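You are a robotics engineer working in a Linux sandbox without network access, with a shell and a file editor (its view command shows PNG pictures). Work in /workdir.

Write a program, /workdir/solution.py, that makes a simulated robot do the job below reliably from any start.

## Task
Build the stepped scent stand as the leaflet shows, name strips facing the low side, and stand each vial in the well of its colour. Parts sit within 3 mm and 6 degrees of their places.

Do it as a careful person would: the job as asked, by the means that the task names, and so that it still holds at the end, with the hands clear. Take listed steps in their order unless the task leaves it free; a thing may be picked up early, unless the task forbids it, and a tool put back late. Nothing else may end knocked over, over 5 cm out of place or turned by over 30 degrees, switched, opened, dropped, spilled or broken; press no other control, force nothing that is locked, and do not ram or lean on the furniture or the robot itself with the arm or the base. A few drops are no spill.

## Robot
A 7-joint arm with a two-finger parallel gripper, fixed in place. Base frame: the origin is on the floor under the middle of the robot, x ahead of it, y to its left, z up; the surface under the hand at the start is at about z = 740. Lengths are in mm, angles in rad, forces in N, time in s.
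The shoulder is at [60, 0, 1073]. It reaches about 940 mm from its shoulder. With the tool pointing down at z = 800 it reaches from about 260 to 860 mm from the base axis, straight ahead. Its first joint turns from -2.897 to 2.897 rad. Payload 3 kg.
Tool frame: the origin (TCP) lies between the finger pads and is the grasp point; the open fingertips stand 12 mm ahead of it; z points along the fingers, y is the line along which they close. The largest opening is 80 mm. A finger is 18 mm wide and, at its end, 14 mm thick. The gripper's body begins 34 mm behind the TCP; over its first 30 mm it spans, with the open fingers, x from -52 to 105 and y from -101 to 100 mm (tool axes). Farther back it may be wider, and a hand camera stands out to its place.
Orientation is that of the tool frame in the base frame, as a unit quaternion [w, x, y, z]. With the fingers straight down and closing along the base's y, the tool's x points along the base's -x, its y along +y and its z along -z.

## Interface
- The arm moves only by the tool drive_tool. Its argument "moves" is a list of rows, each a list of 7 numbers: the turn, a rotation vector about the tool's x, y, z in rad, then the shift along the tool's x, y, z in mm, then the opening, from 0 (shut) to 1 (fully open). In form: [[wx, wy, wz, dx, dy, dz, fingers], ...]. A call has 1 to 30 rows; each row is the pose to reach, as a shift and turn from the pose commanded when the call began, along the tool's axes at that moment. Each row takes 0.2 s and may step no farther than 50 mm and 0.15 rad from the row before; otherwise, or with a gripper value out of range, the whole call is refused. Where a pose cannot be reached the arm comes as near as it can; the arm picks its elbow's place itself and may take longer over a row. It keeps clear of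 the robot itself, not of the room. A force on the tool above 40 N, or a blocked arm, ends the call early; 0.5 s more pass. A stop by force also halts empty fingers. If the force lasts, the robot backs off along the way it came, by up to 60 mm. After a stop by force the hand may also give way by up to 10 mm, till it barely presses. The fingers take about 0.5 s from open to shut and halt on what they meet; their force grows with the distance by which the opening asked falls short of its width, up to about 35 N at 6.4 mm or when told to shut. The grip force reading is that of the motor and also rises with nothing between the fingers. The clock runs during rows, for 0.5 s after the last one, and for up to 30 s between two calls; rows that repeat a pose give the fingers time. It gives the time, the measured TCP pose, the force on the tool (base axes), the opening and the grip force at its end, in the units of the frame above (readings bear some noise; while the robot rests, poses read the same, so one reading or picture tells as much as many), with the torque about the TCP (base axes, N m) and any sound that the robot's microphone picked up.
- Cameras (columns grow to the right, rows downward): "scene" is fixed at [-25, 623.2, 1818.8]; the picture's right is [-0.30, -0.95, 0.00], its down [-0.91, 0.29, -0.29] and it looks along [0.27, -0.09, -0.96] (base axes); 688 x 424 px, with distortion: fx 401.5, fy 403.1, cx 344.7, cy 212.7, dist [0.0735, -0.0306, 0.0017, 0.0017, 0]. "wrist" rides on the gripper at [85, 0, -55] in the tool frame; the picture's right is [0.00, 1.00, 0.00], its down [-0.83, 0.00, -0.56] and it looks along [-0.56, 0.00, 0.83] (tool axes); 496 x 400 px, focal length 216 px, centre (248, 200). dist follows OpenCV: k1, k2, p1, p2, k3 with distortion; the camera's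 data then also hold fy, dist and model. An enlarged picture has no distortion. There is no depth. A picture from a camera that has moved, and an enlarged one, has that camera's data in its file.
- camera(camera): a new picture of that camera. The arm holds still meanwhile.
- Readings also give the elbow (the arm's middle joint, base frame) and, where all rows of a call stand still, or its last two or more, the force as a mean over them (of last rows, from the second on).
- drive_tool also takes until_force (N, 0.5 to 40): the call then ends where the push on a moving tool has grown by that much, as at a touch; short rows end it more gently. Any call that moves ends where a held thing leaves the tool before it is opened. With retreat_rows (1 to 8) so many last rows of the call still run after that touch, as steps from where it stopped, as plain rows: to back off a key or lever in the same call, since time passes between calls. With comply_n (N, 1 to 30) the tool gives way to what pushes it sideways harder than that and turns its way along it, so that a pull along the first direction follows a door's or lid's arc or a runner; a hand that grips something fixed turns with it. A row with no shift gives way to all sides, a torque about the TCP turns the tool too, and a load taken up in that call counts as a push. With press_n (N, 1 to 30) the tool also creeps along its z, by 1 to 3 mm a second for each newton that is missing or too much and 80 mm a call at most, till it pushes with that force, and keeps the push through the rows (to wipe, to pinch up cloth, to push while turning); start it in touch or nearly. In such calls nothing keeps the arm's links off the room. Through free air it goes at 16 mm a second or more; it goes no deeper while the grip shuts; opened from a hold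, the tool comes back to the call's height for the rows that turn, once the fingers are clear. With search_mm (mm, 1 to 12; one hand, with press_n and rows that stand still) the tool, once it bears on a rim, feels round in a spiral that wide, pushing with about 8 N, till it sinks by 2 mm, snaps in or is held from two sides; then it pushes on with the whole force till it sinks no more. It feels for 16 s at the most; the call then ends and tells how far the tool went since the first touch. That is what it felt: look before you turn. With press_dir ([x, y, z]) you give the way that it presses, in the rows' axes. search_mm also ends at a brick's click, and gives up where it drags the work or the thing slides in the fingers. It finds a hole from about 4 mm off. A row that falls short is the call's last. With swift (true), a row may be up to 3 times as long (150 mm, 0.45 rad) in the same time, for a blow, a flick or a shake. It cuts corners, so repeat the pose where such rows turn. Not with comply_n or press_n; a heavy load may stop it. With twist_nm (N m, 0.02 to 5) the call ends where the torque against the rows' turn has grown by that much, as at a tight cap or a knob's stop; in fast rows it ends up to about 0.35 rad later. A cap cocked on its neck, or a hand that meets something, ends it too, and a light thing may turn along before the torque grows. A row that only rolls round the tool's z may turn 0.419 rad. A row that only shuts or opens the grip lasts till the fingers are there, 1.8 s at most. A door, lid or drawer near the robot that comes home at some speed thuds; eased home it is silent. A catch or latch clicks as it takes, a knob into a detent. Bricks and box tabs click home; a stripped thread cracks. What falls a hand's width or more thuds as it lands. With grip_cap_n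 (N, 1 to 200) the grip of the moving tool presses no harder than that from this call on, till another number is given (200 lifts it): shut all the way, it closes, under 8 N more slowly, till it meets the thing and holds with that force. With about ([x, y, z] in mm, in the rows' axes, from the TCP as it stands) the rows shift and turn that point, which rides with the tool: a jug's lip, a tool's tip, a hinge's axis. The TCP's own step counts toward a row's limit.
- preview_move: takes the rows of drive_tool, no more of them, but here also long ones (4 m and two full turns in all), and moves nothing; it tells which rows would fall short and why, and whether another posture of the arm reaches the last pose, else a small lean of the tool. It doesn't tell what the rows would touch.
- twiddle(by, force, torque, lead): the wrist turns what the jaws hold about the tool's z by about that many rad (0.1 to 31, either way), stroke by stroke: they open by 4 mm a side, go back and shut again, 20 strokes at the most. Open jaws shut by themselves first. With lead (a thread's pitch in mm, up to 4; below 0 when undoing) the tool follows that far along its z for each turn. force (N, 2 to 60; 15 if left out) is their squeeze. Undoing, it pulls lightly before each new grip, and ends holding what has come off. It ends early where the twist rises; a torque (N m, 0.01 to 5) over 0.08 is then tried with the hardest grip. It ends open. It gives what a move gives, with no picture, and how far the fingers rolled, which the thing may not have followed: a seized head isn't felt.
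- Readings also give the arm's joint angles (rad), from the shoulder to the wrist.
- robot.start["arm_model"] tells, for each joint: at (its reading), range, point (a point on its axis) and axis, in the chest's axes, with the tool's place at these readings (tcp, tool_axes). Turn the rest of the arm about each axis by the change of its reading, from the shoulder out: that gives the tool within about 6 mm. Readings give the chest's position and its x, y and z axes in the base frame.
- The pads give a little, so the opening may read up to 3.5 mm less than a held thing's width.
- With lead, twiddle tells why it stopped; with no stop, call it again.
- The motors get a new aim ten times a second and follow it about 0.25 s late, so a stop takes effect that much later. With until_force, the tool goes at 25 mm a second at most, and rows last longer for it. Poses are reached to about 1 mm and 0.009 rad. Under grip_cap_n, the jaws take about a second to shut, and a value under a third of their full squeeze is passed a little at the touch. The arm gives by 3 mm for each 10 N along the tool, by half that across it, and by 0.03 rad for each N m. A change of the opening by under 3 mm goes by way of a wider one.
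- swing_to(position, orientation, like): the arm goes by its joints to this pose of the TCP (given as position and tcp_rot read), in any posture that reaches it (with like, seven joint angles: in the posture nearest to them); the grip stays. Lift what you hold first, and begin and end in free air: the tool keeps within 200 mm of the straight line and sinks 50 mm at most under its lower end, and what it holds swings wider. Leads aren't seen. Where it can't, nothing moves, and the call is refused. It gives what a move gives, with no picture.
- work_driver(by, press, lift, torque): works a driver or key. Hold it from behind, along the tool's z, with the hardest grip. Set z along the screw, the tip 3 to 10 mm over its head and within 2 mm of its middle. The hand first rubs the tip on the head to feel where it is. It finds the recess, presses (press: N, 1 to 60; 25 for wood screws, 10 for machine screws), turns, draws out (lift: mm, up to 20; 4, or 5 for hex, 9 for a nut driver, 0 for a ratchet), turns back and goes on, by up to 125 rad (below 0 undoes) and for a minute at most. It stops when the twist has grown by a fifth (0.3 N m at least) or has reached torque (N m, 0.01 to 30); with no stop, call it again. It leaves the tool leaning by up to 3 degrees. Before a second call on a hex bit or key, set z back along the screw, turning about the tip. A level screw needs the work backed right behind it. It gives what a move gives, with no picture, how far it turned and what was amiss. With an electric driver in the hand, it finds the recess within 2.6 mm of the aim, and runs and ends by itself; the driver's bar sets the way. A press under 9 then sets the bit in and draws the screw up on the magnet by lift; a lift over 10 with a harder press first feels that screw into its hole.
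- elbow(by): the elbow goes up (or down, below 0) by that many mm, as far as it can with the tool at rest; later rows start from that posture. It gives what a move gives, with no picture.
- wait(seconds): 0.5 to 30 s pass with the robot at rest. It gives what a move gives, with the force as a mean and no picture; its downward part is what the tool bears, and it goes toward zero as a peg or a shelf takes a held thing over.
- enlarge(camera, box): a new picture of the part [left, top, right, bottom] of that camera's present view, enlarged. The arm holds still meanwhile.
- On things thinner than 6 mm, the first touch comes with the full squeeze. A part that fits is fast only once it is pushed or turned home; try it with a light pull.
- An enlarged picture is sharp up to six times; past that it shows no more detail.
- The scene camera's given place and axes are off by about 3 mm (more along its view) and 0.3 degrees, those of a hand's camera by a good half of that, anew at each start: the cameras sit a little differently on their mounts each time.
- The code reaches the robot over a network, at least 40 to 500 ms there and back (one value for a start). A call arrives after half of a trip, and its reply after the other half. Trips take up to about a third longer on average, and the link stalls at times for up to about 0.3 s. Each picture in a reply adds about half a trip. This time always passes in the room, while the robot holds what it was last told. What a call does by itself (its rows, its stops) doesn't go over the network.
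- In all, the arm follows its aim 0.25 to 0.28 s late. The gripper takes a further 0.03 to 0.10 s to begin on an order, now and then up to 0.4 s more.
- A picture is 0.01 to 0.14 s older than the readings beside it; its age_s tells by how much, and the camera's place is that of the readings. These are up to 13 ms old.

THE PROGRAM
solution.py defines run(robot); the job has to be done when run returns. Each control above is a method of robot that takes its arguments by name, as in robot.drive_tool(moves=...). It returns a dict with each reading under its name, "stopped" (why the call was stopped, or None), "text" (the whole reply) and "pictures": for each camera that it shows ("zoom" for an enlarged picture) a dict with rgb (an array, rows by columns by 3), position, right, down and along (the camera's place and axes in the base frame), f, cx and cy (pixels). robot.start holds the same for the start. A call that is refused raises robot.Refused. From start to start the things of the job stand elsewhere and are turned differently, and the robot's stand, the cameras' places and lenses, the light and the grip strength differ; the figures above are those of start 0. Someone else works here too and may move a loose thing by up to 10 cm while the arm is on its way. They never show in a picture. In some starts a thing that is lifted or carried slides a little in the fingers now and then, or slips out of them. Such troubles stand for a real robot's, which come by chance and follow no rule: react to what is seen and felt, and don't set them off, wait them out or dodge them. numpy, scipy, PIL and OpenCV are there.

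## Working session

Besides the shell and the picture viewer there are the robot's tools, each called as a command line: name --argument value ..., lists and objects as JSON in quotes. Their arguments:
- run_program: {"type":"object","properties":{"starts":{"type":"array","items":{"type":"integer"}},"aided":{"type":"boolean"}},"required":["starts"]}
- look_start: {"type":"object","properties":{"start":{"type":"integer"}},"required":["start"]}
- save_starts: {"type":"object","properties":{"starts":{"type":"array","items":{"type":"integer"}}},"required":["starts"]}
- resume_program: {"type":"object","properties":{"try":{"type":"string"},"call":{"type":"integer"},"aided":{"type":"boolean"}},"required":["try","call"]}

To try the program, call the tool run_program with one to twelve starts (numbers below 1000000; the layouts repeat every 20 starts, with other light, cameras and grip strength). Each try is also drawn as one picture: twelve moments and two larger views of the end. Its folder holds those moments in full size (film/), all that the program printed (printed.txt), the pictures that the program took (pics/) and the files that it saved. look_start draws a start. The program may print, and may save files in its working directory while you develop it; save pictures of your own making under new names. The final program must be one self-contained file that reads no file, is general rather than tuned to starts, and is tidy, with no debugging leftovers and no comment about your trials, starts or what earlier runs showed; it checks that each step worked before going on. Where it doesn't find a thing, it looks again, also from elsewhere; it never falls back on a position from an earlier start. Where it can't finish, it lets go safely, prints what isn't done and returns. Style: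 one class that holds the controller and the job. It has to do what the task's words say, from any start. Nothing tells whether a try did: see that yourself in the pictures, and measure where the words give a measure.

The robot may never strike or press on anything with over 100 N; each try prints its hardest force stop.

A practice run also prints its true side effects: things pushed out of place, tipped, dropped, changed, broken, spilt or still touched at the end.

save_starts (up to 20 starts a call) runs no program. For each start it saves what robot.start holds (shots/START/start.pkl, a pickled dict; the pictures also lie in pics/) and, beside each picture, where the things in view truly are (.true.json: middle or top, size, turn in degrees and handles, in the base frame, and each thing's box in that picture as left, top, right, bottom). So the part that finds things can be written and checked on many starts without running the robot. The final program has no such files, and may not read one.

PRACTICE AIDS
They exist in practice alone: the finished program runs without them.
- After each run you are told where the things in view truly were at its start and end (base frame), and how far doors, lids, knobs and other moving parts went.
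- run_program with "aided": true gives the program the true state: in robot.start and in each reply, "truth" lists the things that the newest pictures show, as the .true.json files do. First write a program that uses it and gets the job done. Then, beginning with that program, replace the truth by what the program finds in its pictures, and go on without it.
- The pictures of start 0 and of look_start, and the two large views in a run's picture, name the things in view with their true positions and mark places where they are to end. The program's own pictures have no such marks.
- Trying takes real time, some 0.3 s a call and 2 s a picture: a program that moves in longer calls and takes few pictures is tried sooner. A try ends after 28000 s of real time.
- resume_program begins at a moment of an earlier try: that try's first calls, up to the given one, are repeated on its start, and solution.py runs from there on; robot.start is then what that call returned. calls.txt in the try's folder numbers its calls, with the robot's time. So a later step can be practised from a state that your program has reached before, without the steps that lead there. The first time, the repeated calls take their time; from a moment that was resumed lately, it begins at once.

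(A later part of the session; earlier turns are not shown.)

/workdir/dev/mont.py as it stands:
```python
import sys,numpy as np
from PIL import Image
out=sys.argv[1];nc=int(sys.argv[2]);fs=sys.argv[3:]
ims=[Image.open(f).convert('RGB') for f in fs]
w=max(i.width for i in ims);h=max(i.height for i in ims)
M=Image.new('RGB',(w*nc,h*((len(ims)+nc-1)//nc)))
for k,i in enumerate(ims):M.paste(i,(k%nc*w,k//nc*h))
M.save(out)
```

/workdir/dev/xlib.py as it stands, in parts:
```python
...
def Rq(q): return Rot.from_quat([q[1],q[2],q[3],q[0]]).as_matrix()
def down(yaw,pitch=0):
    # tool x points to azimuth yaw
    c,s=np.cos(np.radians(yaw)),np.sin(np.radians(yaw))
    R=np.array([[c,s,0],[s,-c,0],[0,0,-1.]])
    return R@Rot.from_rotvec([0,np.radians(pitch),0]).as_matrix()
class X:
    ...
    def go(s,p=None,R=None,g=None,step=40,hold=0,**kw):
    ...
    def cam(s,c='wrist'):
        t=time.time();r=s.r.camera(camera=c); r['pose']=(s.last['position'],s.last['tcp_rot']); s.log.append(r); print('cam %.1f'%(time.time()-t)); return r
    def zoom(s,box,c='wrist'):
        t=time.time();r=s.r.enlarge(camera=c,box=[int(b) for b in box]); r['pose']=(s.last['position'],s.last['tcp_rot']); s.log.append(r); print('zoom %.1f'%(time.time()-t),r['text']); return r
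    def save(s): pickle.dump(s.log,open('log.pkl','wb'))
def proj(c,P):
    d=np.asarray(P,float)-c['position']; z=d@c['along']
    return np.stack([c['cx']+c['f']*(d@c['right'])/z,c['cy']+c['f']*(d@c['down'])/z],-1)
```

```bash
cd /workdir; head -c 2000 runs/005_start4/printed.txt; ls runs/005_start4 runs/005_start4/pics | tr '\n' ' '; P=runs/005_start4/pics;  python3 dev/mont.py view/a.png 3 $(ls $P/*wrist.png | tail -6); python3 dev/mont.py view/b.png 2 $(ls $P/*zoom.png) $(ls $P/*scene.png | tail -1)
```

```text
/workdir/runs/005_start4 ['Refused', 'start']
go [ 259.  484. 1000.] err [ 0.2 -1.2 -1.4] [ 0.8 -1.8  0.5] F [-0.2, 0.9, 0.2] w 80.0 0.1 q [0.89, 0.012, 0.29, 2.255, -0.003, 0.873, 0.396] None [] t 2.5 1.1
time: 2.5
position: [259.2, 482.8, 998.6]
tcp_rot: [0.001, -0.383, 0.924, 0.0]
wrist_force: [-0.2, 0.9, 0.2]
moment: [0.03, -0.02, 0.01]
width: 80.0
gripper_force: 0.1
joint angles: [0.89, 0.012, 0.29, 2.255, -0.003, 0.873, 0.396]
elbow: [93.6, 78.7, 1384.9]
joints allow a turn about the tool's z of: [1.571, -4.014]
chest position: [0.2, 0.1, 1073.1]
chest axes: [[1.0, 0.0001, 0.0], [-0.0001, 1.0, 0.0], [0.0, 0.0, 1.0]]
{'stopped': None, 'time': 2.5, 'position': [259.2, 482.8, 998.6], 'tcp_rot': [0.001, -0.383, 0.924, 0.0], 'wrist_force': [-0.2, 0.9, 0.2], 'moment': [0.03, -0.02, 0.01], 'width': 80.0, 'gripper_force': 0.1, 'joint angles': [0.89, 0.012, 0.29, 2.255, -0.003, 0.873, 0.396], 'elbow': [93.6, 78.7, 1384.9], "joints allow a turn about the tool's z of": [1.571, -4.014], 'chest position': [0.2, 0.1, 1073.1], 'chest axes': [[1.0, 0.0001, 0.0], [-0.0001, 1.0, 0.0], [0.0, 0.0, 1.0]]}
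cam 0.5
taken dict_keys(['stopped', 'text', 'taken', 'pictures', 'pose'])
{'stopped': None, 'text': 'would fall short: row 2 (row 2: the arm is stretched; short by 102.0 mm and 0.0 rad; no clear posture reaches the last pose from here)', 'would fall short': 'row 2 (row 2: the arm is stretched; short by 102.0 mm and 0.0 rad; no clear posture reaches the last pose from here)', 'pictures': {}}
{'stopped': None, 'text': 'every row is in reach', 'every row is in reach': '', 'pictures': {}}
go [259. 484. 880.] err [ 0.5 -0.5 -1.7] [ 1.8  0.8 -1.4] F [-0.3, -0.2, 1.3] w 80.0 0.1 q [0.897, 0.25, 0.276, 2.32, -0.12, 0.585, 0.48] None [] t 5.0 0.4
cam 0.5
zoom 0.5 2.00 times; it has an f, cx and cy of its own
go [259. 484. 960.] err [-0.9 -1.2 -1.1] [ 4.5 -0.3 -1.4] F [-0.7, 0.3, 0.2] w 80.0 0.1 q [0.873, 0.077, 0.311, 2.295, -0.033, 0.77, 0.421] None [] t 7.1 0.5
go [439. 326. 960.] err [runs/005_start4: calls.txt film film.png log.pkl pics printed.txt solution.py  runs/005_start4/pics: 000_scene.json 000_scene.png 000_wrist.json 000_wrist.png 002_wrist.json 002_wrist.png 006_wrist.json 006_wrist.png 008_zoom.json 008_zoom.png 013_wrist.json 013_wrist.png 014_zoom.json 014_zoom.png 017_wrist.json 017_wrist.png 018_zoom.json 018_zoom.png 023_wrist.json 023_wrist.png 024_zoom.json 024_zoom.png 028_wrist.json 028_wrist.png 029_zoom.json 029_zoom.png 030_scene.json 030_scene.png 
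```

View /workdir/view/a.png

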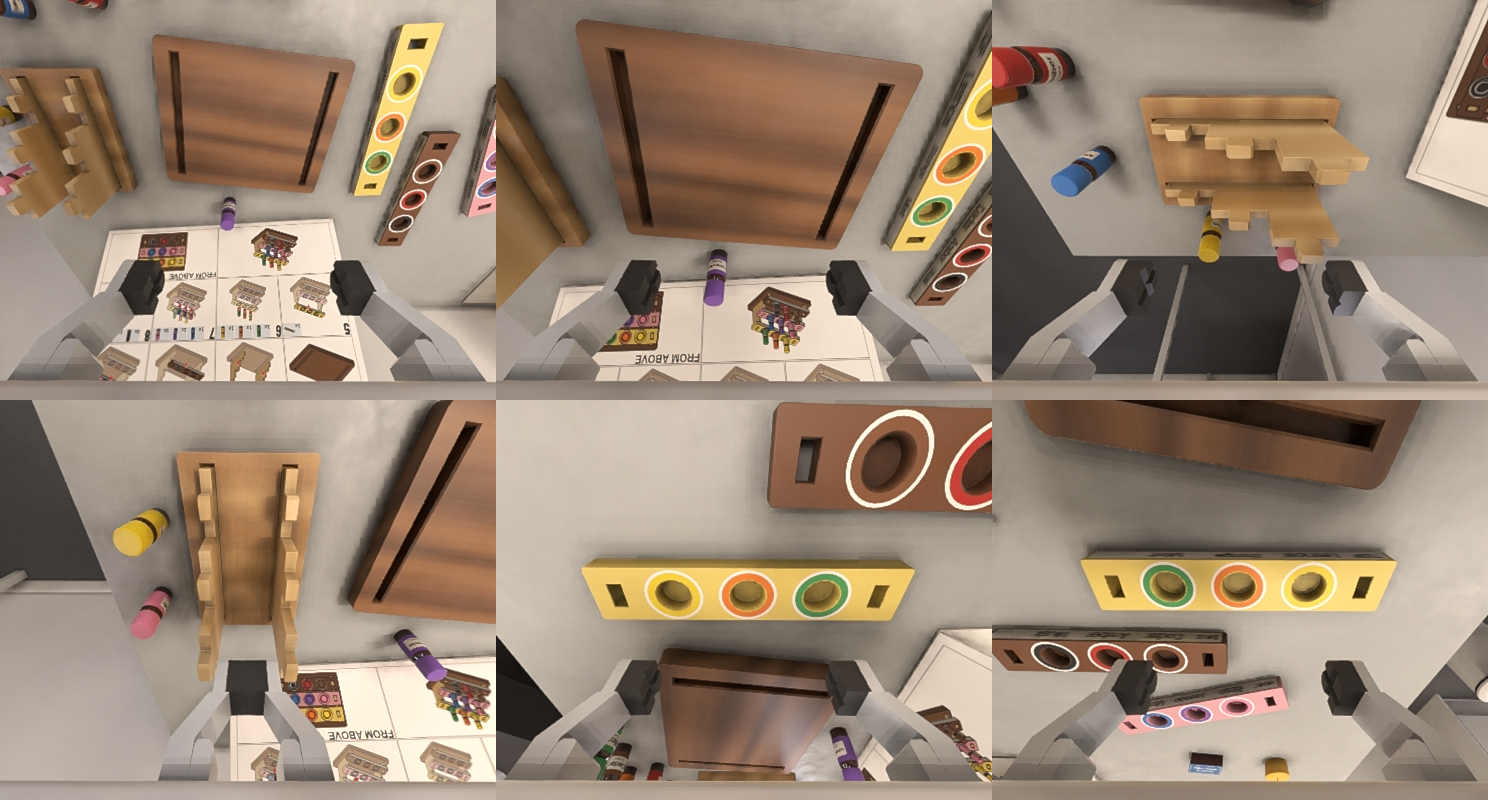

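View /workdir/view/b.png

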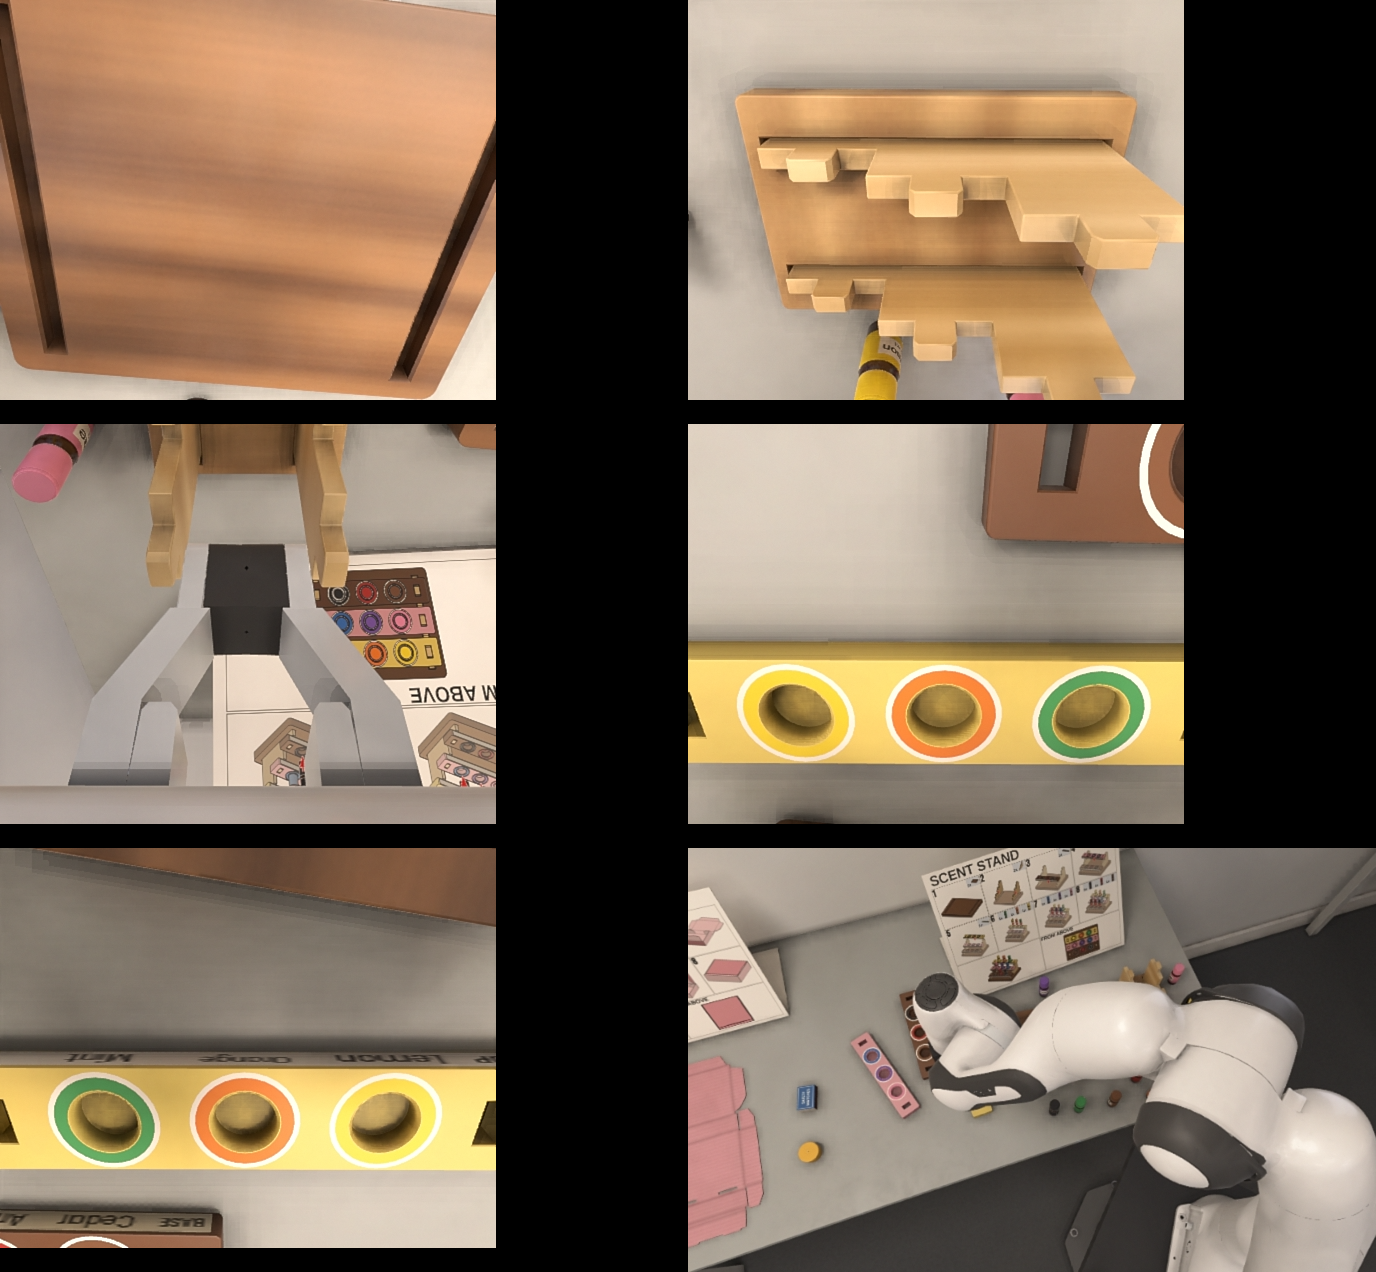

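```bash
cd /workdir; cat > dev/a1.py <<'E'
import sys; sys.path.insert(0,'dev')
from xlib import *
np.set_printoptions(suppress=True,linewidth=150)
L=pickle.load(open('runs/005_start4/log.pkl','rb'))
m=pickle.load(open('shots/4/start.pkl','rb'))['arm_model']
def fk(q):
    p=np.array(m['tcp']);R=np.array(m['tool_axes']).T
    for i in range(6,-1,-1):
        a=np.array(m['axis'][i]);a/=np.linalg.norm(a)
        Q=Rot.from_rotvec(a*(q[i]-m['at'][i])).as_matrix();o=np.array(m['point'][i])
        p=o+Q@(p-o);R=Q@R
    return p+[0,0,1073],R
for r in L:
    if 'position' in r: last=r; p,R=fk(r['joint angles']); print('tcp-fk',(r['position']-p).round(1),(Rot.from_matrix(Rq(r['tcp_rot'])@R.T).as_rotvec()*1000).round(1),r['chest position'])
    for k,c in r['pictures'].items():
        if k=='scene':continue
        R=Rq(last['tcp_rot'])
        print('    ',k,c['position'],(R.T@(c['position']-last['position'])).round(2),(R.T@c['along']).round(4),(R.T@c['right']).round(4),c['f'],c['cx'],c['cy'],c['age_s'])
E
python3 dev/a1.py
```

```text
tcp-fk [ 0.3 -0.   0.2] [-1.6 -2.1 -0.1] [0.2, 0.1, 1073.1]
     wrist [ 198.9  422.3 1052.6] [ 85.32  -0.14 -54.16] [-0.562   0.0018  0.8271] [-0.0015  1.     -0.0033] 215.9 248.0 200.0 0.03
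tcp-fk [0.9 0.2 1. ] [ 2.3 -0.8 -1.1] [0.1, -0.0, 1073.1]
     wrist [199.  423.4 932.2] [ 85.24   0.27 -53.96] [-0.5625  0.0002  0.8268] [-0.0002  1.     -0.0004] 215.9 248.0 200.0 0.027
     zoom [199.  423.4 932.3] [ 85.24   0.27 -54.06] [-0.5627  0.0003  0.8266] [-0.0002  1.     -0.0005] 431.9 248.0 300.0 0.033
tcp-fk [1.1 0.1 0.7] [ 1.   0.5 -1.8] [0.2, 0.1, 1073.1]
tcp-fk [ 0.1 -0.6 -0.1] [-0.3  0.5 -2.4] [0.2, 0.1, 1073.1]
tcp-fk [ 0.2 -0.2  0.4] [ 0.9 -0.3 -1.4] [0.2, 0.1, 1073.1]
     wrist [377.7 387.3 954.2] [ 85.35  -0.25 -54.2 ] [-0.562  -0.0003  0.8271] [0.0008 1.     0.0009] 215.9 248.0 200.0 0.033
     zoom [377.6 387.3 954.3] [ 85.42  -0.32 -54.3 ] [-0.562  -0.0001  0.8271] [0.0008 1.0001 0.0007] 431.9 248.0 300.0 0.026
tcp-fk [0.4 0.1 0.2] [-0.3 -2.2 -0.3] [0.2, 0.1, 1073.1]
     wrist [379.4 265.5 953.6] [ 85.09   0.45 -54.34] [-0.562  -0.0003  0.8272] [-0.003   1.     -0.0017] 215.9 248.0 200.0 0.025
     zoom [379.3 265.6 953.6] [ 85.09   0.59 -54.34] [-0.5621 -0.0008  0.8272] [-0.0038  1.     -0.0016] 431.9 248.0 0.0 0.032
tcp-fk [0.1 0.7 0.6] [ 0.7 -0.   0.2] [0.2, -0.0, 1073.1]
tcp-fk [-0.6  0.2  0.4] [ 2.2 -0.4  0.2] [0.2, -0.0, 1073.1]
tcp-fk [-0.1 -0.3  0. ] [ 0.1  0.5 -0.9] [0.2, -0.0, 1073.1]
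     wrist [ 58.9 674.2 883.7] [ 85.49  -0.66 -53.7 ] [-0.5625  0.0004  0.8269] [0.0022 1.     0.0009] 215.9 248.0 200.0 0.021
     zoom [ 58.8 674.3 883.9] [ 85.63  -0.65 -53.9 ] [-0.5623  0.0007  0.827 ] [0.0023 1.     0.0008] 431.9 248.0 300.0 0.038
tcp-fk [0.3 0.6 0.6] [2.2 0.4 0.5] [0.2, 0.2, 1073.1]
tcp-fk [ 0.1 -0.5 -0.2] [-2.6  0.1 -2.7] [0.2, 0.1, 1073.1]
     wrist [183.3 560.7 894. ] [ 84.86  -0.01 -53.94] [-0.5638  0.0008  0.826 ] [ 0.0013  1.     -0.0001] 215.9 248.0 200.0 0.024
     zoom [183.2 560.6 894. ] [ 84.85   0.13 -53.94] [-0.5638  0.0004  0.826 ] [ 0.0004  1.     -0.0002] 431.9 248.0 300.0 0.017
```

```bash
cd /workdir; cat > dev/a2.py <<'E'
import sys; sys.path.insert(0,'dev')
from xlib import *
import cv2
L=pickle.load(open('runs/005_start4/log.pkl','rb'))
C=[c for r in L for c in r['pictures'].values()]
def ortho(c,o,ex,ey,xr,yr,s=5,grid=10):
    xs=np.arange(xr[0],xr[1],1/s);ys=np.arange(yr[1],yr[0],-1/s)
    P=np.array(o)+xs[None,:,None]*np.array(ex)+ys[:,None,None]*np.array(ey)
    uv=(proj(c,P)-0.5).astype(np.float32)
    im=cv2.remap(c['rgb'],uv[...,0],uv[...,1],cv2.INTER_CUBIC)[...,::-1].copy()
    for x in range(int(np.ceil(xr[0]/grid))*grid,xr[1],grid):
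        for y in range(int(np.ceil(yr[0]/grid))*grid,yr[1],grid):
            cv2.circle(im,(int((x-xr[0])*s),int((yr[1]-y)*s)),2 if x%50==0 and y%50==0 else 1,(255,255,0),-1)
    return im
def ax(y): y=np.radians(y); return [np.cos(y),np.sin(y),0],[-np.sin(y),np.cos(y),0]
if __name__=='__main__':
    a=ortho(C[7],[123,618,756],*ax(47),(-125,125),(-30,30))
    b=ortho(C[1],[259,484,762],*ax(-51),(-125,125),(-100,100))
    cv2.imwrite('view/a.png',np.vstack([a,b]))
    ex,ey=ax(-45)
    c=ortho(C[3],np.array([417,349,744])-4.5*np.array(ex),ey,[0,0,1],(-90,90),(0,125),6)
    cv2.imwrite('view/b.png',c)
E
python3 dev/a2.py
```

```text
(no output)
```

View /workdir/view/a.png

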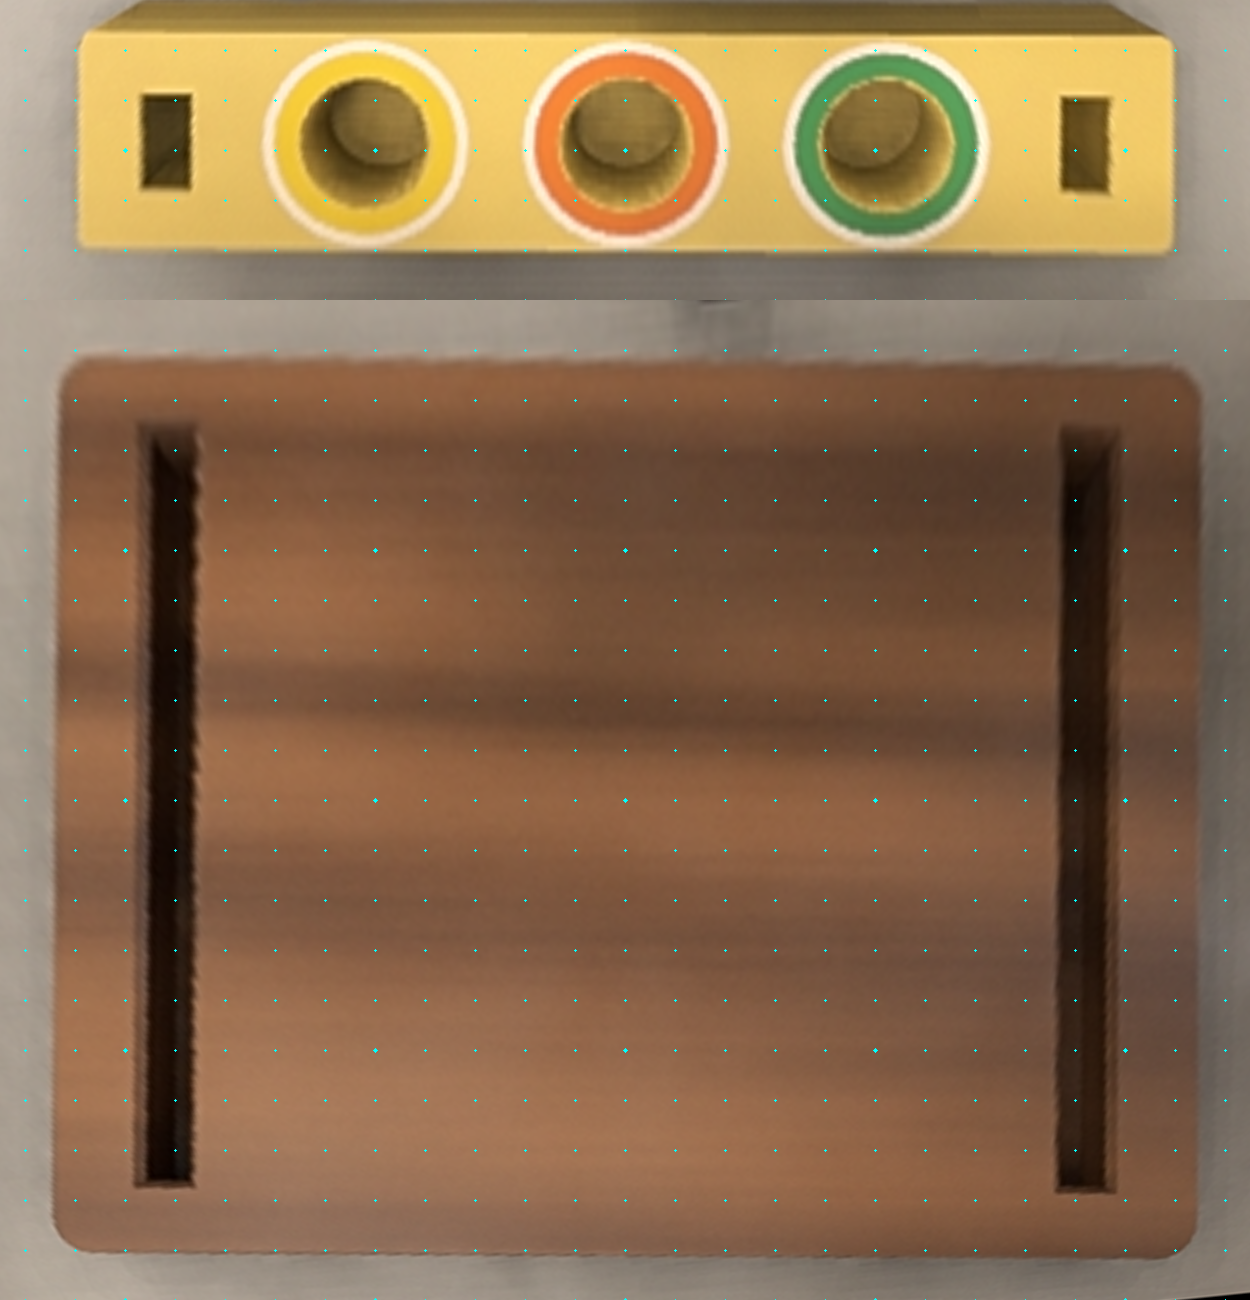

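View /workdir/view/b.png

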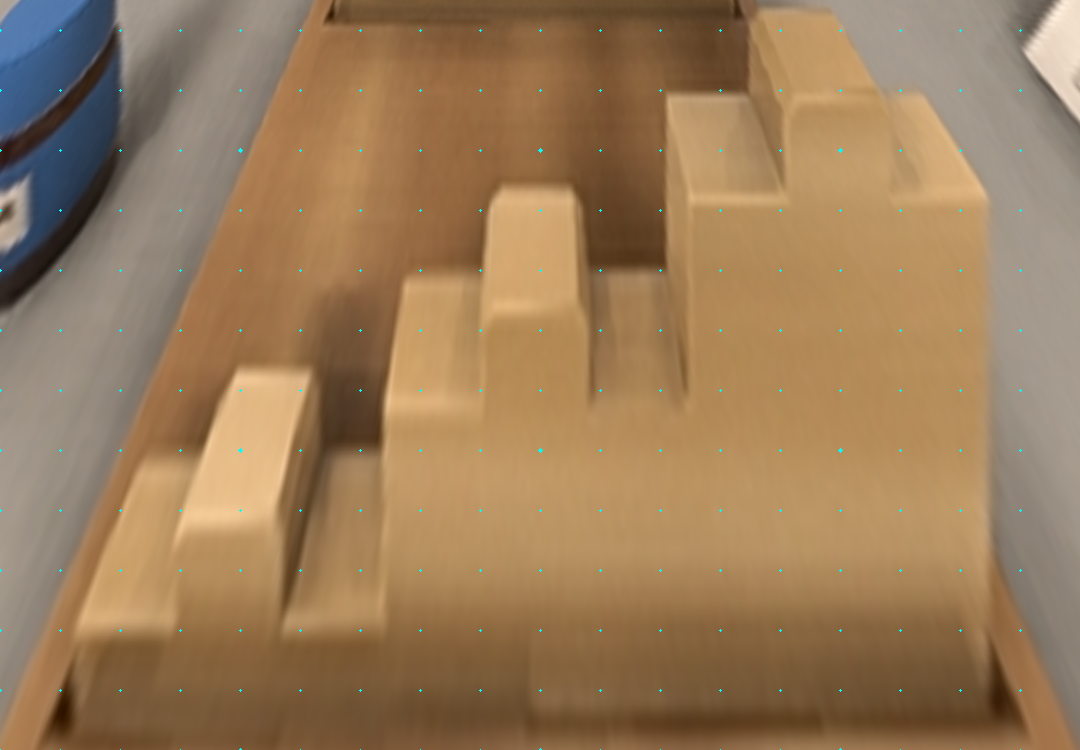

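```bash
cd /workdir; cat dev/xlib.py > solution.py; cat >> solution.py <<'E'
def run(robot):
    x=X(robot)
    sc=robot.start['pictures']['scene']
    def sz(P,h):
        u=proj(sc,P); x.zoom([max(0,u[0]-h*1.6),max(0,u[1]-h),u[0]+h*1.6,min(424,u[1]+h)],'scene')
    ey=np.array([.7071,.7071,0])
    g=np.array([417,349,744.])+ey*45+[0,0,85]
    x.go(g+[0,0,120],down(225),g=0.4)
    x.go(g+[0,0,40])
    x.cam()
    x.go(g)
    x.go(g=0)
    x.cam()
    x.go(g+[0,0,150])
    x.cam()
    P=np.array([250,560,1100.])
    x.go(P,down(240))
    v=sc['position']-P; v/=np.linalg.norm(v)
    z=np.array([.3,1,0]); z-=v*(z@v); z/=np.linalg.norm(z)
    # tool y toward camera
    z=np.cross(v,[0,0,1]); z/=np.linalg.norm(z); z=z if z[1]>0 else -z
    z=z+0.6*np.cross(v,z)*np.sign(np.cross(v,z)@[1,1,0]); z/=np.linalg.norm(z)
    R1=np.array([-v,np.cross(z,-v),z]).T
    x.go(P,R1)
    sz(P-z*60,90)
    R2=R1@Rot.from_rotvec([0,0,-np.pi/2]).as_matrix()
    x.go(P,R2)
    x.go()
    sz(P-z*60,110); sz(P+z*30+R2[:,0]*45,62)
    x.cam('scene')
    x.cam()
    R3=R2@Rot.from_rotvec([0,0,-np.pi/2]).as_matrix()
    x.go(P,R3); x.go()
    sz(P-z*60,90)
    x.go(P,R2);x.go(P,R1)
    x.go(P,down(240))
    x.go(g+[0,0,150],down(225))
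    x.go(g+[0,0,25])
    x.go(g+[0,0,-2],until_force=10)
    print(x.last['text'])
    x.go(g=0.4)
    x.p=np.array(x.last['position'])
    x.go(g+[0,0,120])
    g=np.array([203,299,796.])
    x.go(g+[0,0,120],down(225),g=0.6)
    x.go(g+[0,0,30]); x.cam(); x.zoom([186,150,310,250])
    x.go(g);x.go(g=0); x.cam()
    x.go(g+[0,0,150]); x.cam(); x.zoom([168,180,328,310])
    x.go(P,down(240));x.go(P,R1);x.go(P,R2);x.go();sz(P+z*20,35)
    x.go(P,R3);x.go();sz(P+z*20,35)
    x.save()
E
```

```text
(no output)
```

run_program --starts '[4]'

```text
start 4: the program ran to its end; ended at 71 s after 46 calls; force stops 0; side effects: none; picture: runs/006_start4/film.png
truly, at the start (base frame, mm): slotted base middle [259.0, 484.0, 751.0], turned -51.0 degrees; stepped cheek middle [417.0, 349.0, 799.0], turned -45.0 degrees; stepped cheek middle [462.0, 303.0, 799.0], turned -45.0 degrees; base note shelf middle [148.0, 761.0, 748.0], turned 46.0 degrees; brown scent vial middle [203.0, 299.0, 772.0], turned -162.0 degrees; red scent vial middle [278.0, 275.0, 772.0], turned 104.0 degrees; black scent vial middle [126.0, 405.0, 772.0], turned 141.0 degrees; heart note shelf middle [29.0, 778.0, 748.0], turned 65.0 degrees; pink scent vial middle [546.0, 293.0, 772.0], turned -165.0 degrees; purple scent vial middle [376.0, 554.0, 772.0], turned -47.0 degrees; blue scent vial middle [342.0, 223.0, 772.0], turned -101.0 degrees; top note shelf middle [123.0, 618.0, 748.0], turned 47.0 degrees; yellow scent vial middle [477.0, 243.0, 772.0], turned 155.0 degrees; orange scent vial middle [255.0, 228.0, 772.0], turned 6.0 degrees; green scent vial middle [157.0, 359.0, 772.0], turned 149.0 degrees; cheek rack middle [439.0, 326.0, 749.0], turned -45.0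 degrees
truly, at the end (base frame, mm): slotted base middle [259.0, 484.0, 751.0], turned -51.0 degrees; stepped cheek middle [288.0, 217.0, 795.0], turned -66.0 degrees; stepped cheek middle [462.0, 303.0, 799.0], turned -45.0 degrees; base note shelf middle [145.0, 764.0, 748.0], turned 42.0 degrees; brown scent vial middle [-75.0, 595.0, 751.0], turned -165.0 degrees; red scent vial middle [278.0, 275.0, 772.0], turned 104.0 degrees; black scent vial middle [126.0, 405.0, 772.0], turned 141.0 degrees; heart note shelf middle [29.0, 778.0, 748.0], turned 65.0 degrees; pink scent vial middle [546.0, 293.0, 772.0], turned -165.0 degrees; purple scent vial middle [376.0, 554.0, 772.0], turned -47.0 degrees; blue scent vial middle [342.0, 223.0, 772.0], turned -101.0 degrees; top note shelf middle [123.0, 618.0, 748.0], turned 47.0 degrees; yellow scent vial middle [477.0, 243.0, 772.0], turned 155.0 degrees; orange scent vial middle [255.0, 228.0, 772.0], turned 6.0 degrees; green scent vial middle [157.0, 359.0, 772.0], turned 149.0 degrees; leaflet middle [490.0, 646.0, 873.0], turned -41.0 degrees
140.3] F [0.2, 0.1, -0.1] w 31.5 0.0 q [-0.672, 1.185, 1.522, 2.307, -1.121, 1.595, 0.918] None [] t 45.9 0.6
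go [448.8 380.8 949. ] err [ 21.6   3.8 -48.8] [-328.6  166.9 -139.7] F [-0.2, -0.4, 0.4] w 31.5 0.0 q [-0.271, 1.206, 1.424, 1.766, -1.091, 1.707, 0.785] None [] t 47.5 0.5
go [203. 299. 916.] err [13.3 35.4 15.1] [-326.1  161.2 -140.3] F [0.2, 0.2, -0.5] w 47.7 0.0 q [-0.492, 1.173, 1.693, 2.454, -0.939, 1.574, 1.269] None [] t 49.9 1.0
go [203. 299. 826.] err [-2.1  9.3 17.4] [-329.4  164.2 -140.3] F [-0.1, 0.4, 0.3] w 47.7 0.0 q [-0.492, 1.199, 1.478, 2.564, -1.127, 1.428, 1.307] None [] t 51.4 0.5
cam 0.5
zoom 0.5 4.00 times; it has an f, cx and cy of its own
go [203. 299. 796.] err [-7.2 -0.4 19.9] [-326.8  163.1 -140.3] F [0.3, 0.3, -0.2] w 47.7 0.0 q [-0.483, 1.196, 1.398, 2.588, -1.194, 1.374, 1.319] None [] t 53.3 0.4
go [203. 299. 796.] err [-7.2 -0.4 20.4] [-328.6  162.3 -140.3] F [-0.1, -1.5, 0.1] w 19.5 27.8 q [-0.485, 1.196, 1.4, 2.59, -1.192, 1.374, 1.319] None [] t 54.5 0.8
cam 0.5
go [203. 299. 946.] err [15.9 47.5  9.1] [-328.6  162.3 -140.3] F [0.3, 0.4, 0.5] w 19.5 27.7 q [-0.464, 1.161, 1.735, 2.398, -0.892, 1.613, 1.264] None [] t 56.6 1.0
cam 0.5
zoom 0.6 3.08 times; it has an f, cx and cy of its own
go [ 250.  560. 1100.] err [ 76.   70.2 -89.6] [-329.5  167.9 -141.9] F [0.0, 1.1, -1.0] w 19.5 28.2 q [0.599, 1.192, 1.353, 0.93, -0.962, 1.957, 0.635] None [] t 60.0 1.6
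go [ 250.  560. 1100.] err [ 74.2  70.6 -88.2] [-2043.6  1041.   -901.9] F [-0.4, -0.1, 0.2] w 0.2 22.0 q [0.634, 1.086, 1.155, 0.944, -0.782, 1.888, 0.586] stopped in row 1: the held thing left the tool; the commanded pose is now the measured one [] t 61.4 1.1
go [ 250.  560. 1100.] err [ 75.1  70.9 -89.6] [-2045.7  1042.   -897.2] F [0.0, 0.4, -0.7] w 0.2 22.1 q [0.609, 1.166, 1.302, 0.929, -0.915, 1.939, -0.953] None [] t 64.6 1.3
go [ 250.  560. 1100.] err [ 75.5  70.6 -89.8] [-2046.5  1042.8  -901.7] F [-0.5, 0.3, -0.4] w 0.2 21.8 q [0.611, 1.166, 1.3, 0.925, -0.915, 1.943, -0.951] None [] t 65.6 0.3
zoom 0.8 6.08 times; it has an f, cx and cy of its own
go [ 250.  560. 1100.] err [ 75.1  70.8 -88.7] [-2043.8  1035.2  -902.1] F [-0.2, -0.2, 0.6] w 0.2 21.8 q [0.599, 1.248, 1.456, 0.913, -1.063, 2.004, -2.492] None [] t 69.3 1.2
go [ 250.  560. 1100.] err [ 75.3  70.7 -88.6] [-2041.6  1041.4  -906.6] F [0.6, -0.5, 0.2] w 0.2 21.8 q [0.599, 1.248, 1.454, 0.913, -1.061, 2.004, -2.489] None [] t 70.3 0.6
zoom 0.6 6.08 times; it has an f, cx and cy of its own
```

```bash
cd /workdir; head -n 36 runs/006_start4/printed.txt | grep -v "^cam\|^zoom" | cut -c1-260; P=runs/006_start4/pics;  python3 dev/mont.py view/a.png 3 $(ls $P/*wrist.png | tail -7 | head -6); python3 dev/mont.py view/b.png 2 $(ls $P/*zoom.png | head -6)
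```

```text
go [448.8 380.8 949. ] err [ 1.4  0.6 -1.5] [-7.1  1.4  0.5] F [-0.3, 1.0, 0.2] w 32.1 0.0 q [0.716, 0.159, 0.059, 2.211, -0.017, 0.778, 0.002] None [] t 2.0 0.7
go [448.8 380.8 869. ] err [ 0.4 -1.3 -2.5] [-4.5  0.3 -1.4] F [-0.3, 0.8, 0.7] w 32.1 0.0 q [0.712, 0.312, 0.059, 2.244, -0.038, 0.588, 0.017] None [] t 3.3 0.4
go [448.8 380.8 829. ] err [-0.8 -0.4 -1.7] [-4.5  0.3 -1.4] F [0.4, 0.1, 0.0] w 32.1 0.1 q [0.716, 0.4, 0.058, 2.239, -0.052, 0.506, 0.03] None [] t 4.9 0.5
go [448.8 380.8 829. ] err [-0.4 -1.6 -1.3] [-2.6  1.1 -1.4] F [0.5, -0.3, -0.2] w 8.6 27.8 q [0.714, 0.4, 0.058, 2.241, -0.051, 0.504, 0.028] None [] t 6.2 0.8
go [448.8 380.8 979. ] err [ 0.2 -1.9 -3.3] [-4.5  0.3 -1.4] F [-0.1, -0.5, -0.3] w 8.6 27.7 q [0.688, 0.105, 0.086, 2.199, -0.016, 0.841, 0.0] None [] t 8.2 1.5
go [ 250.  560. 1100.] err [-0.3 -0.6 -3.9] [0. 0. 0.] F [0.8, 0.4, -0.3] w 8.6 27.6 q [0.923, 0.117, 0.333, 1.864, -0.04, 1.168, 0.225] None [] t 11.1 2.0
go [ 250.  560. 1100.] err [-0.3  0.7  0.8] [-323.7  169.8 -139.4] F [-0.1, 0.5, -1.0] w 8.6 28.2 q [-0.374, 1.726, 1.62, 2.339, -2.861, 0.501, 0.852] None [] t 16.8 4.6
go [ 250.  560. 1100.] err [-0.5 -0.9  0.8] [-329.   169.1 -142.3] F [-0.7, -0.5, -0.7] w 8.6 28.3 q [-0.379, 1.721, 1.621, 2.346, -2.857, 0.508, -0.719] None [] t 20.5 3.0
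go [ 250.  560. 1100.] err [-0.5 -0.9  0.7] [-324.5  167.7 -142.9] F [0.0, -0.8, 0.2] w 8.6 28.3 q [-0.379, 1.723, 1.621, 2.346, -2.862, 0.506, -0.717] None [] t 21.6 0.7
go [ 250.  560. 1100.] err [ 0.2 -0.3  0.9] [-327.   165.8 -143. ] F [0.4, -1.1, -0.6] w 8.6 27.6 q [-0.377, 1.717, 1.621, 2.342, -2.857, 0.503, -2.288] None [] t 26.7 2.7
go [ 250.  560. 1100.] err [ 0.3 -0.3  0.8] [-327.5  167.5 -140.8] F [-0.5, 0.6, -0.9] w 8.6 28.2 q [-0.377, 1.717, 1.621, 2.342, -2.857, 0.503, -2.286] None [] t 27.7 0.6
go [ 250.  560. 1100.] err [ 0.1 -0.2  0.8] [-327.4  160.5 -143.2] F [0.1, 0.1, -0.2] w 8.6 27.8 q [-0.377, 1.723, 1.621, 2.344, -2.861, 0.506, -0.724] None [] t 31.5 2.8
go [ 250.  560. 1100.] err [0.2 0.1 0.8] [-327.1  160.  -138.6] F [0.0, 0.5, -0.5] w 8.6 28.3 q [-0.375, 1.728, 1.621, 2.34, -2.852, 0.503, 0.833] None [] t 34.9 2.6
go [ 250.  560. 1100.] err [0.1 0.4 2.4] [-323.4  161.8 -141.1] F [0.0, -1.0, 0.1] w 8.6 28.2 q [0.291, 1.011, 1.571, 1.398, -0.777, 1.937, 0.866] None [] t 38.7 3.2
go [448.8 380.8 979. ] err [-50.1 -57.5  40.4] [-327.5  164.9 -140.3] F [-0.3, -0.7, -0.5] w 8.6 28.0 q [-0.562, 1.082, 1.735, 2.042, -0.899, 1.813, 0.867] None [] t 41.2 1.9
go [448.8 380.8 854. ] err [-69.5 -95.7  48.3] [-326.1  161.2 -140.3] F [0.4, 0.1, -1.1] w 8.6 27.7 q [-0.658, 1.178, 1.571, 2.272, -1.08, 1.637, 0.915] None [] t 42.8 1.4
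go [448.8 380.8 827. ] err [ -73.2 -104.2   50.9] [-327.5  164.9 -140.3] F [-0.3, -0.1, -1.4] w 8.6 27.8 q [-0.672, 1.185, 1.522, 2.307, -1.121, 1.595, 0.918] None [] t 44.7 1.2
time: 44.7
position: [375.6, 276.6, 877.9]
tcp_rot: [-0.138, -0.311, 0.933, -0.119]
wrist_force: [-0.3, -0.1, -1.4]
moment: [0.02, 0.01, 0.03]
width: 8.6
gripper_force: 27.8
joint angles: [-0.672, 1.185, 1.522, 2.307, -1.121, 1.595, 0.918]
elbow: [341.6, -118.2, 1185.5]
joints allow a turn about the tool's z of: [1.571, -4.538]
```

View /workdir/view/a.png

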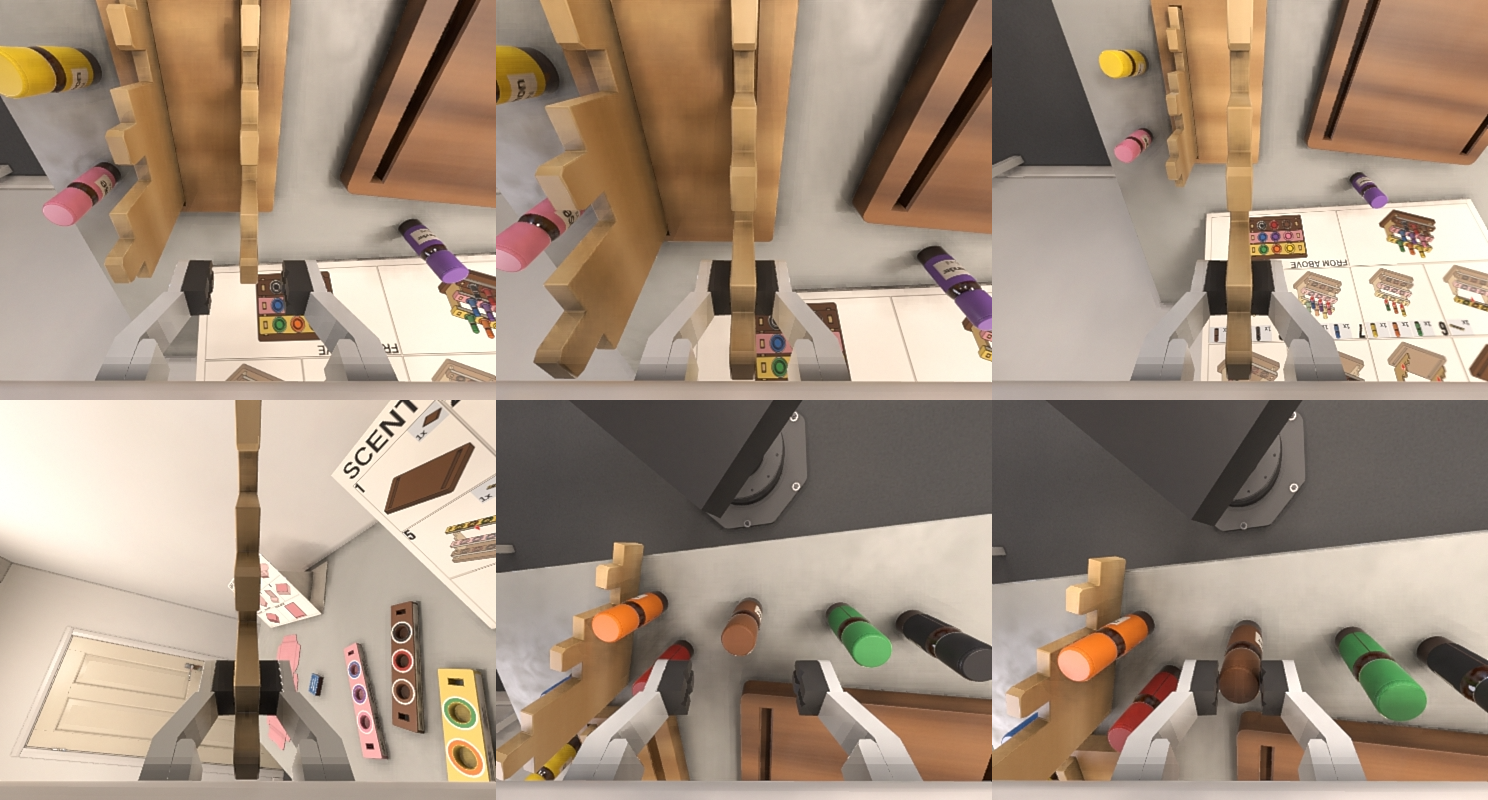

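View /workdir/view/b.png

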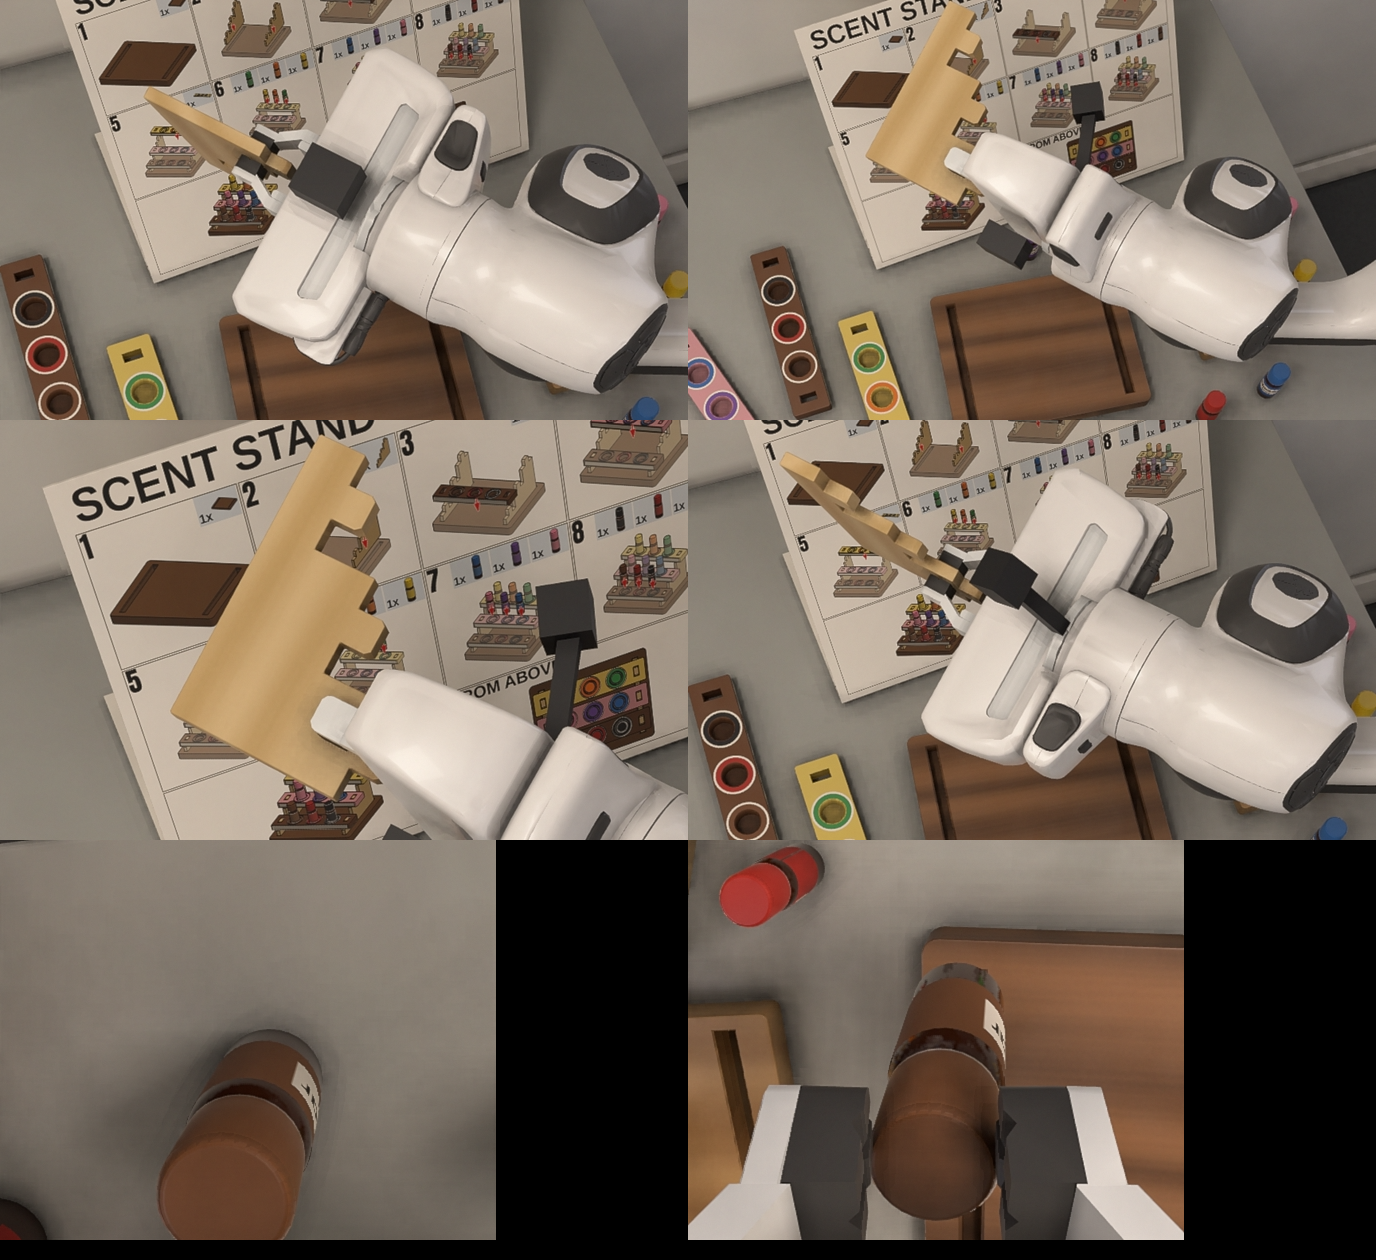

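```bash
cd /workdir; cat > dev/a3.py <<'E'
from a2 import *
L=pickle.load(open('runs/006_start4/log.pkl','rb'))
Z=[r for r in L if 'zoom' in r['pictures']]
def fr(r): return np.array(r['pose'][0]),Rq(r['pose'][1]),r['pictures']['zoom']
p,R,c=fr(Z[1]); print(R.T@(c['position']-p))
a=ortho(c,p,R[:,0],-R[:,2],(-120,140),(-90,260),2.5)
p,R,c=fr(Z[0]); print(R.T@(c['position']-p))
b=ortho(c,p,R[:,1],-R[:,2],(-130,130),(-90,260),2.5)
cv2.imwrite('view/a.png',np.hstack([a,b]))
b=ortho(c,p,R[:,1],-R[:,2],(-50,50),(-20,50),5)
p,R,c=fr(Z[2])
a=ortho(c,p,R[:,0],-R[:,2],(-40,140),(-100,40),6)
cv2.imwrite('view/b.png',a)
E
python3 dev/a3.py
```

```text
[-108.95497809 -728.16980202 -279.78413497]
[-728.31220014  111.64254791 -279.6476723 ]
```

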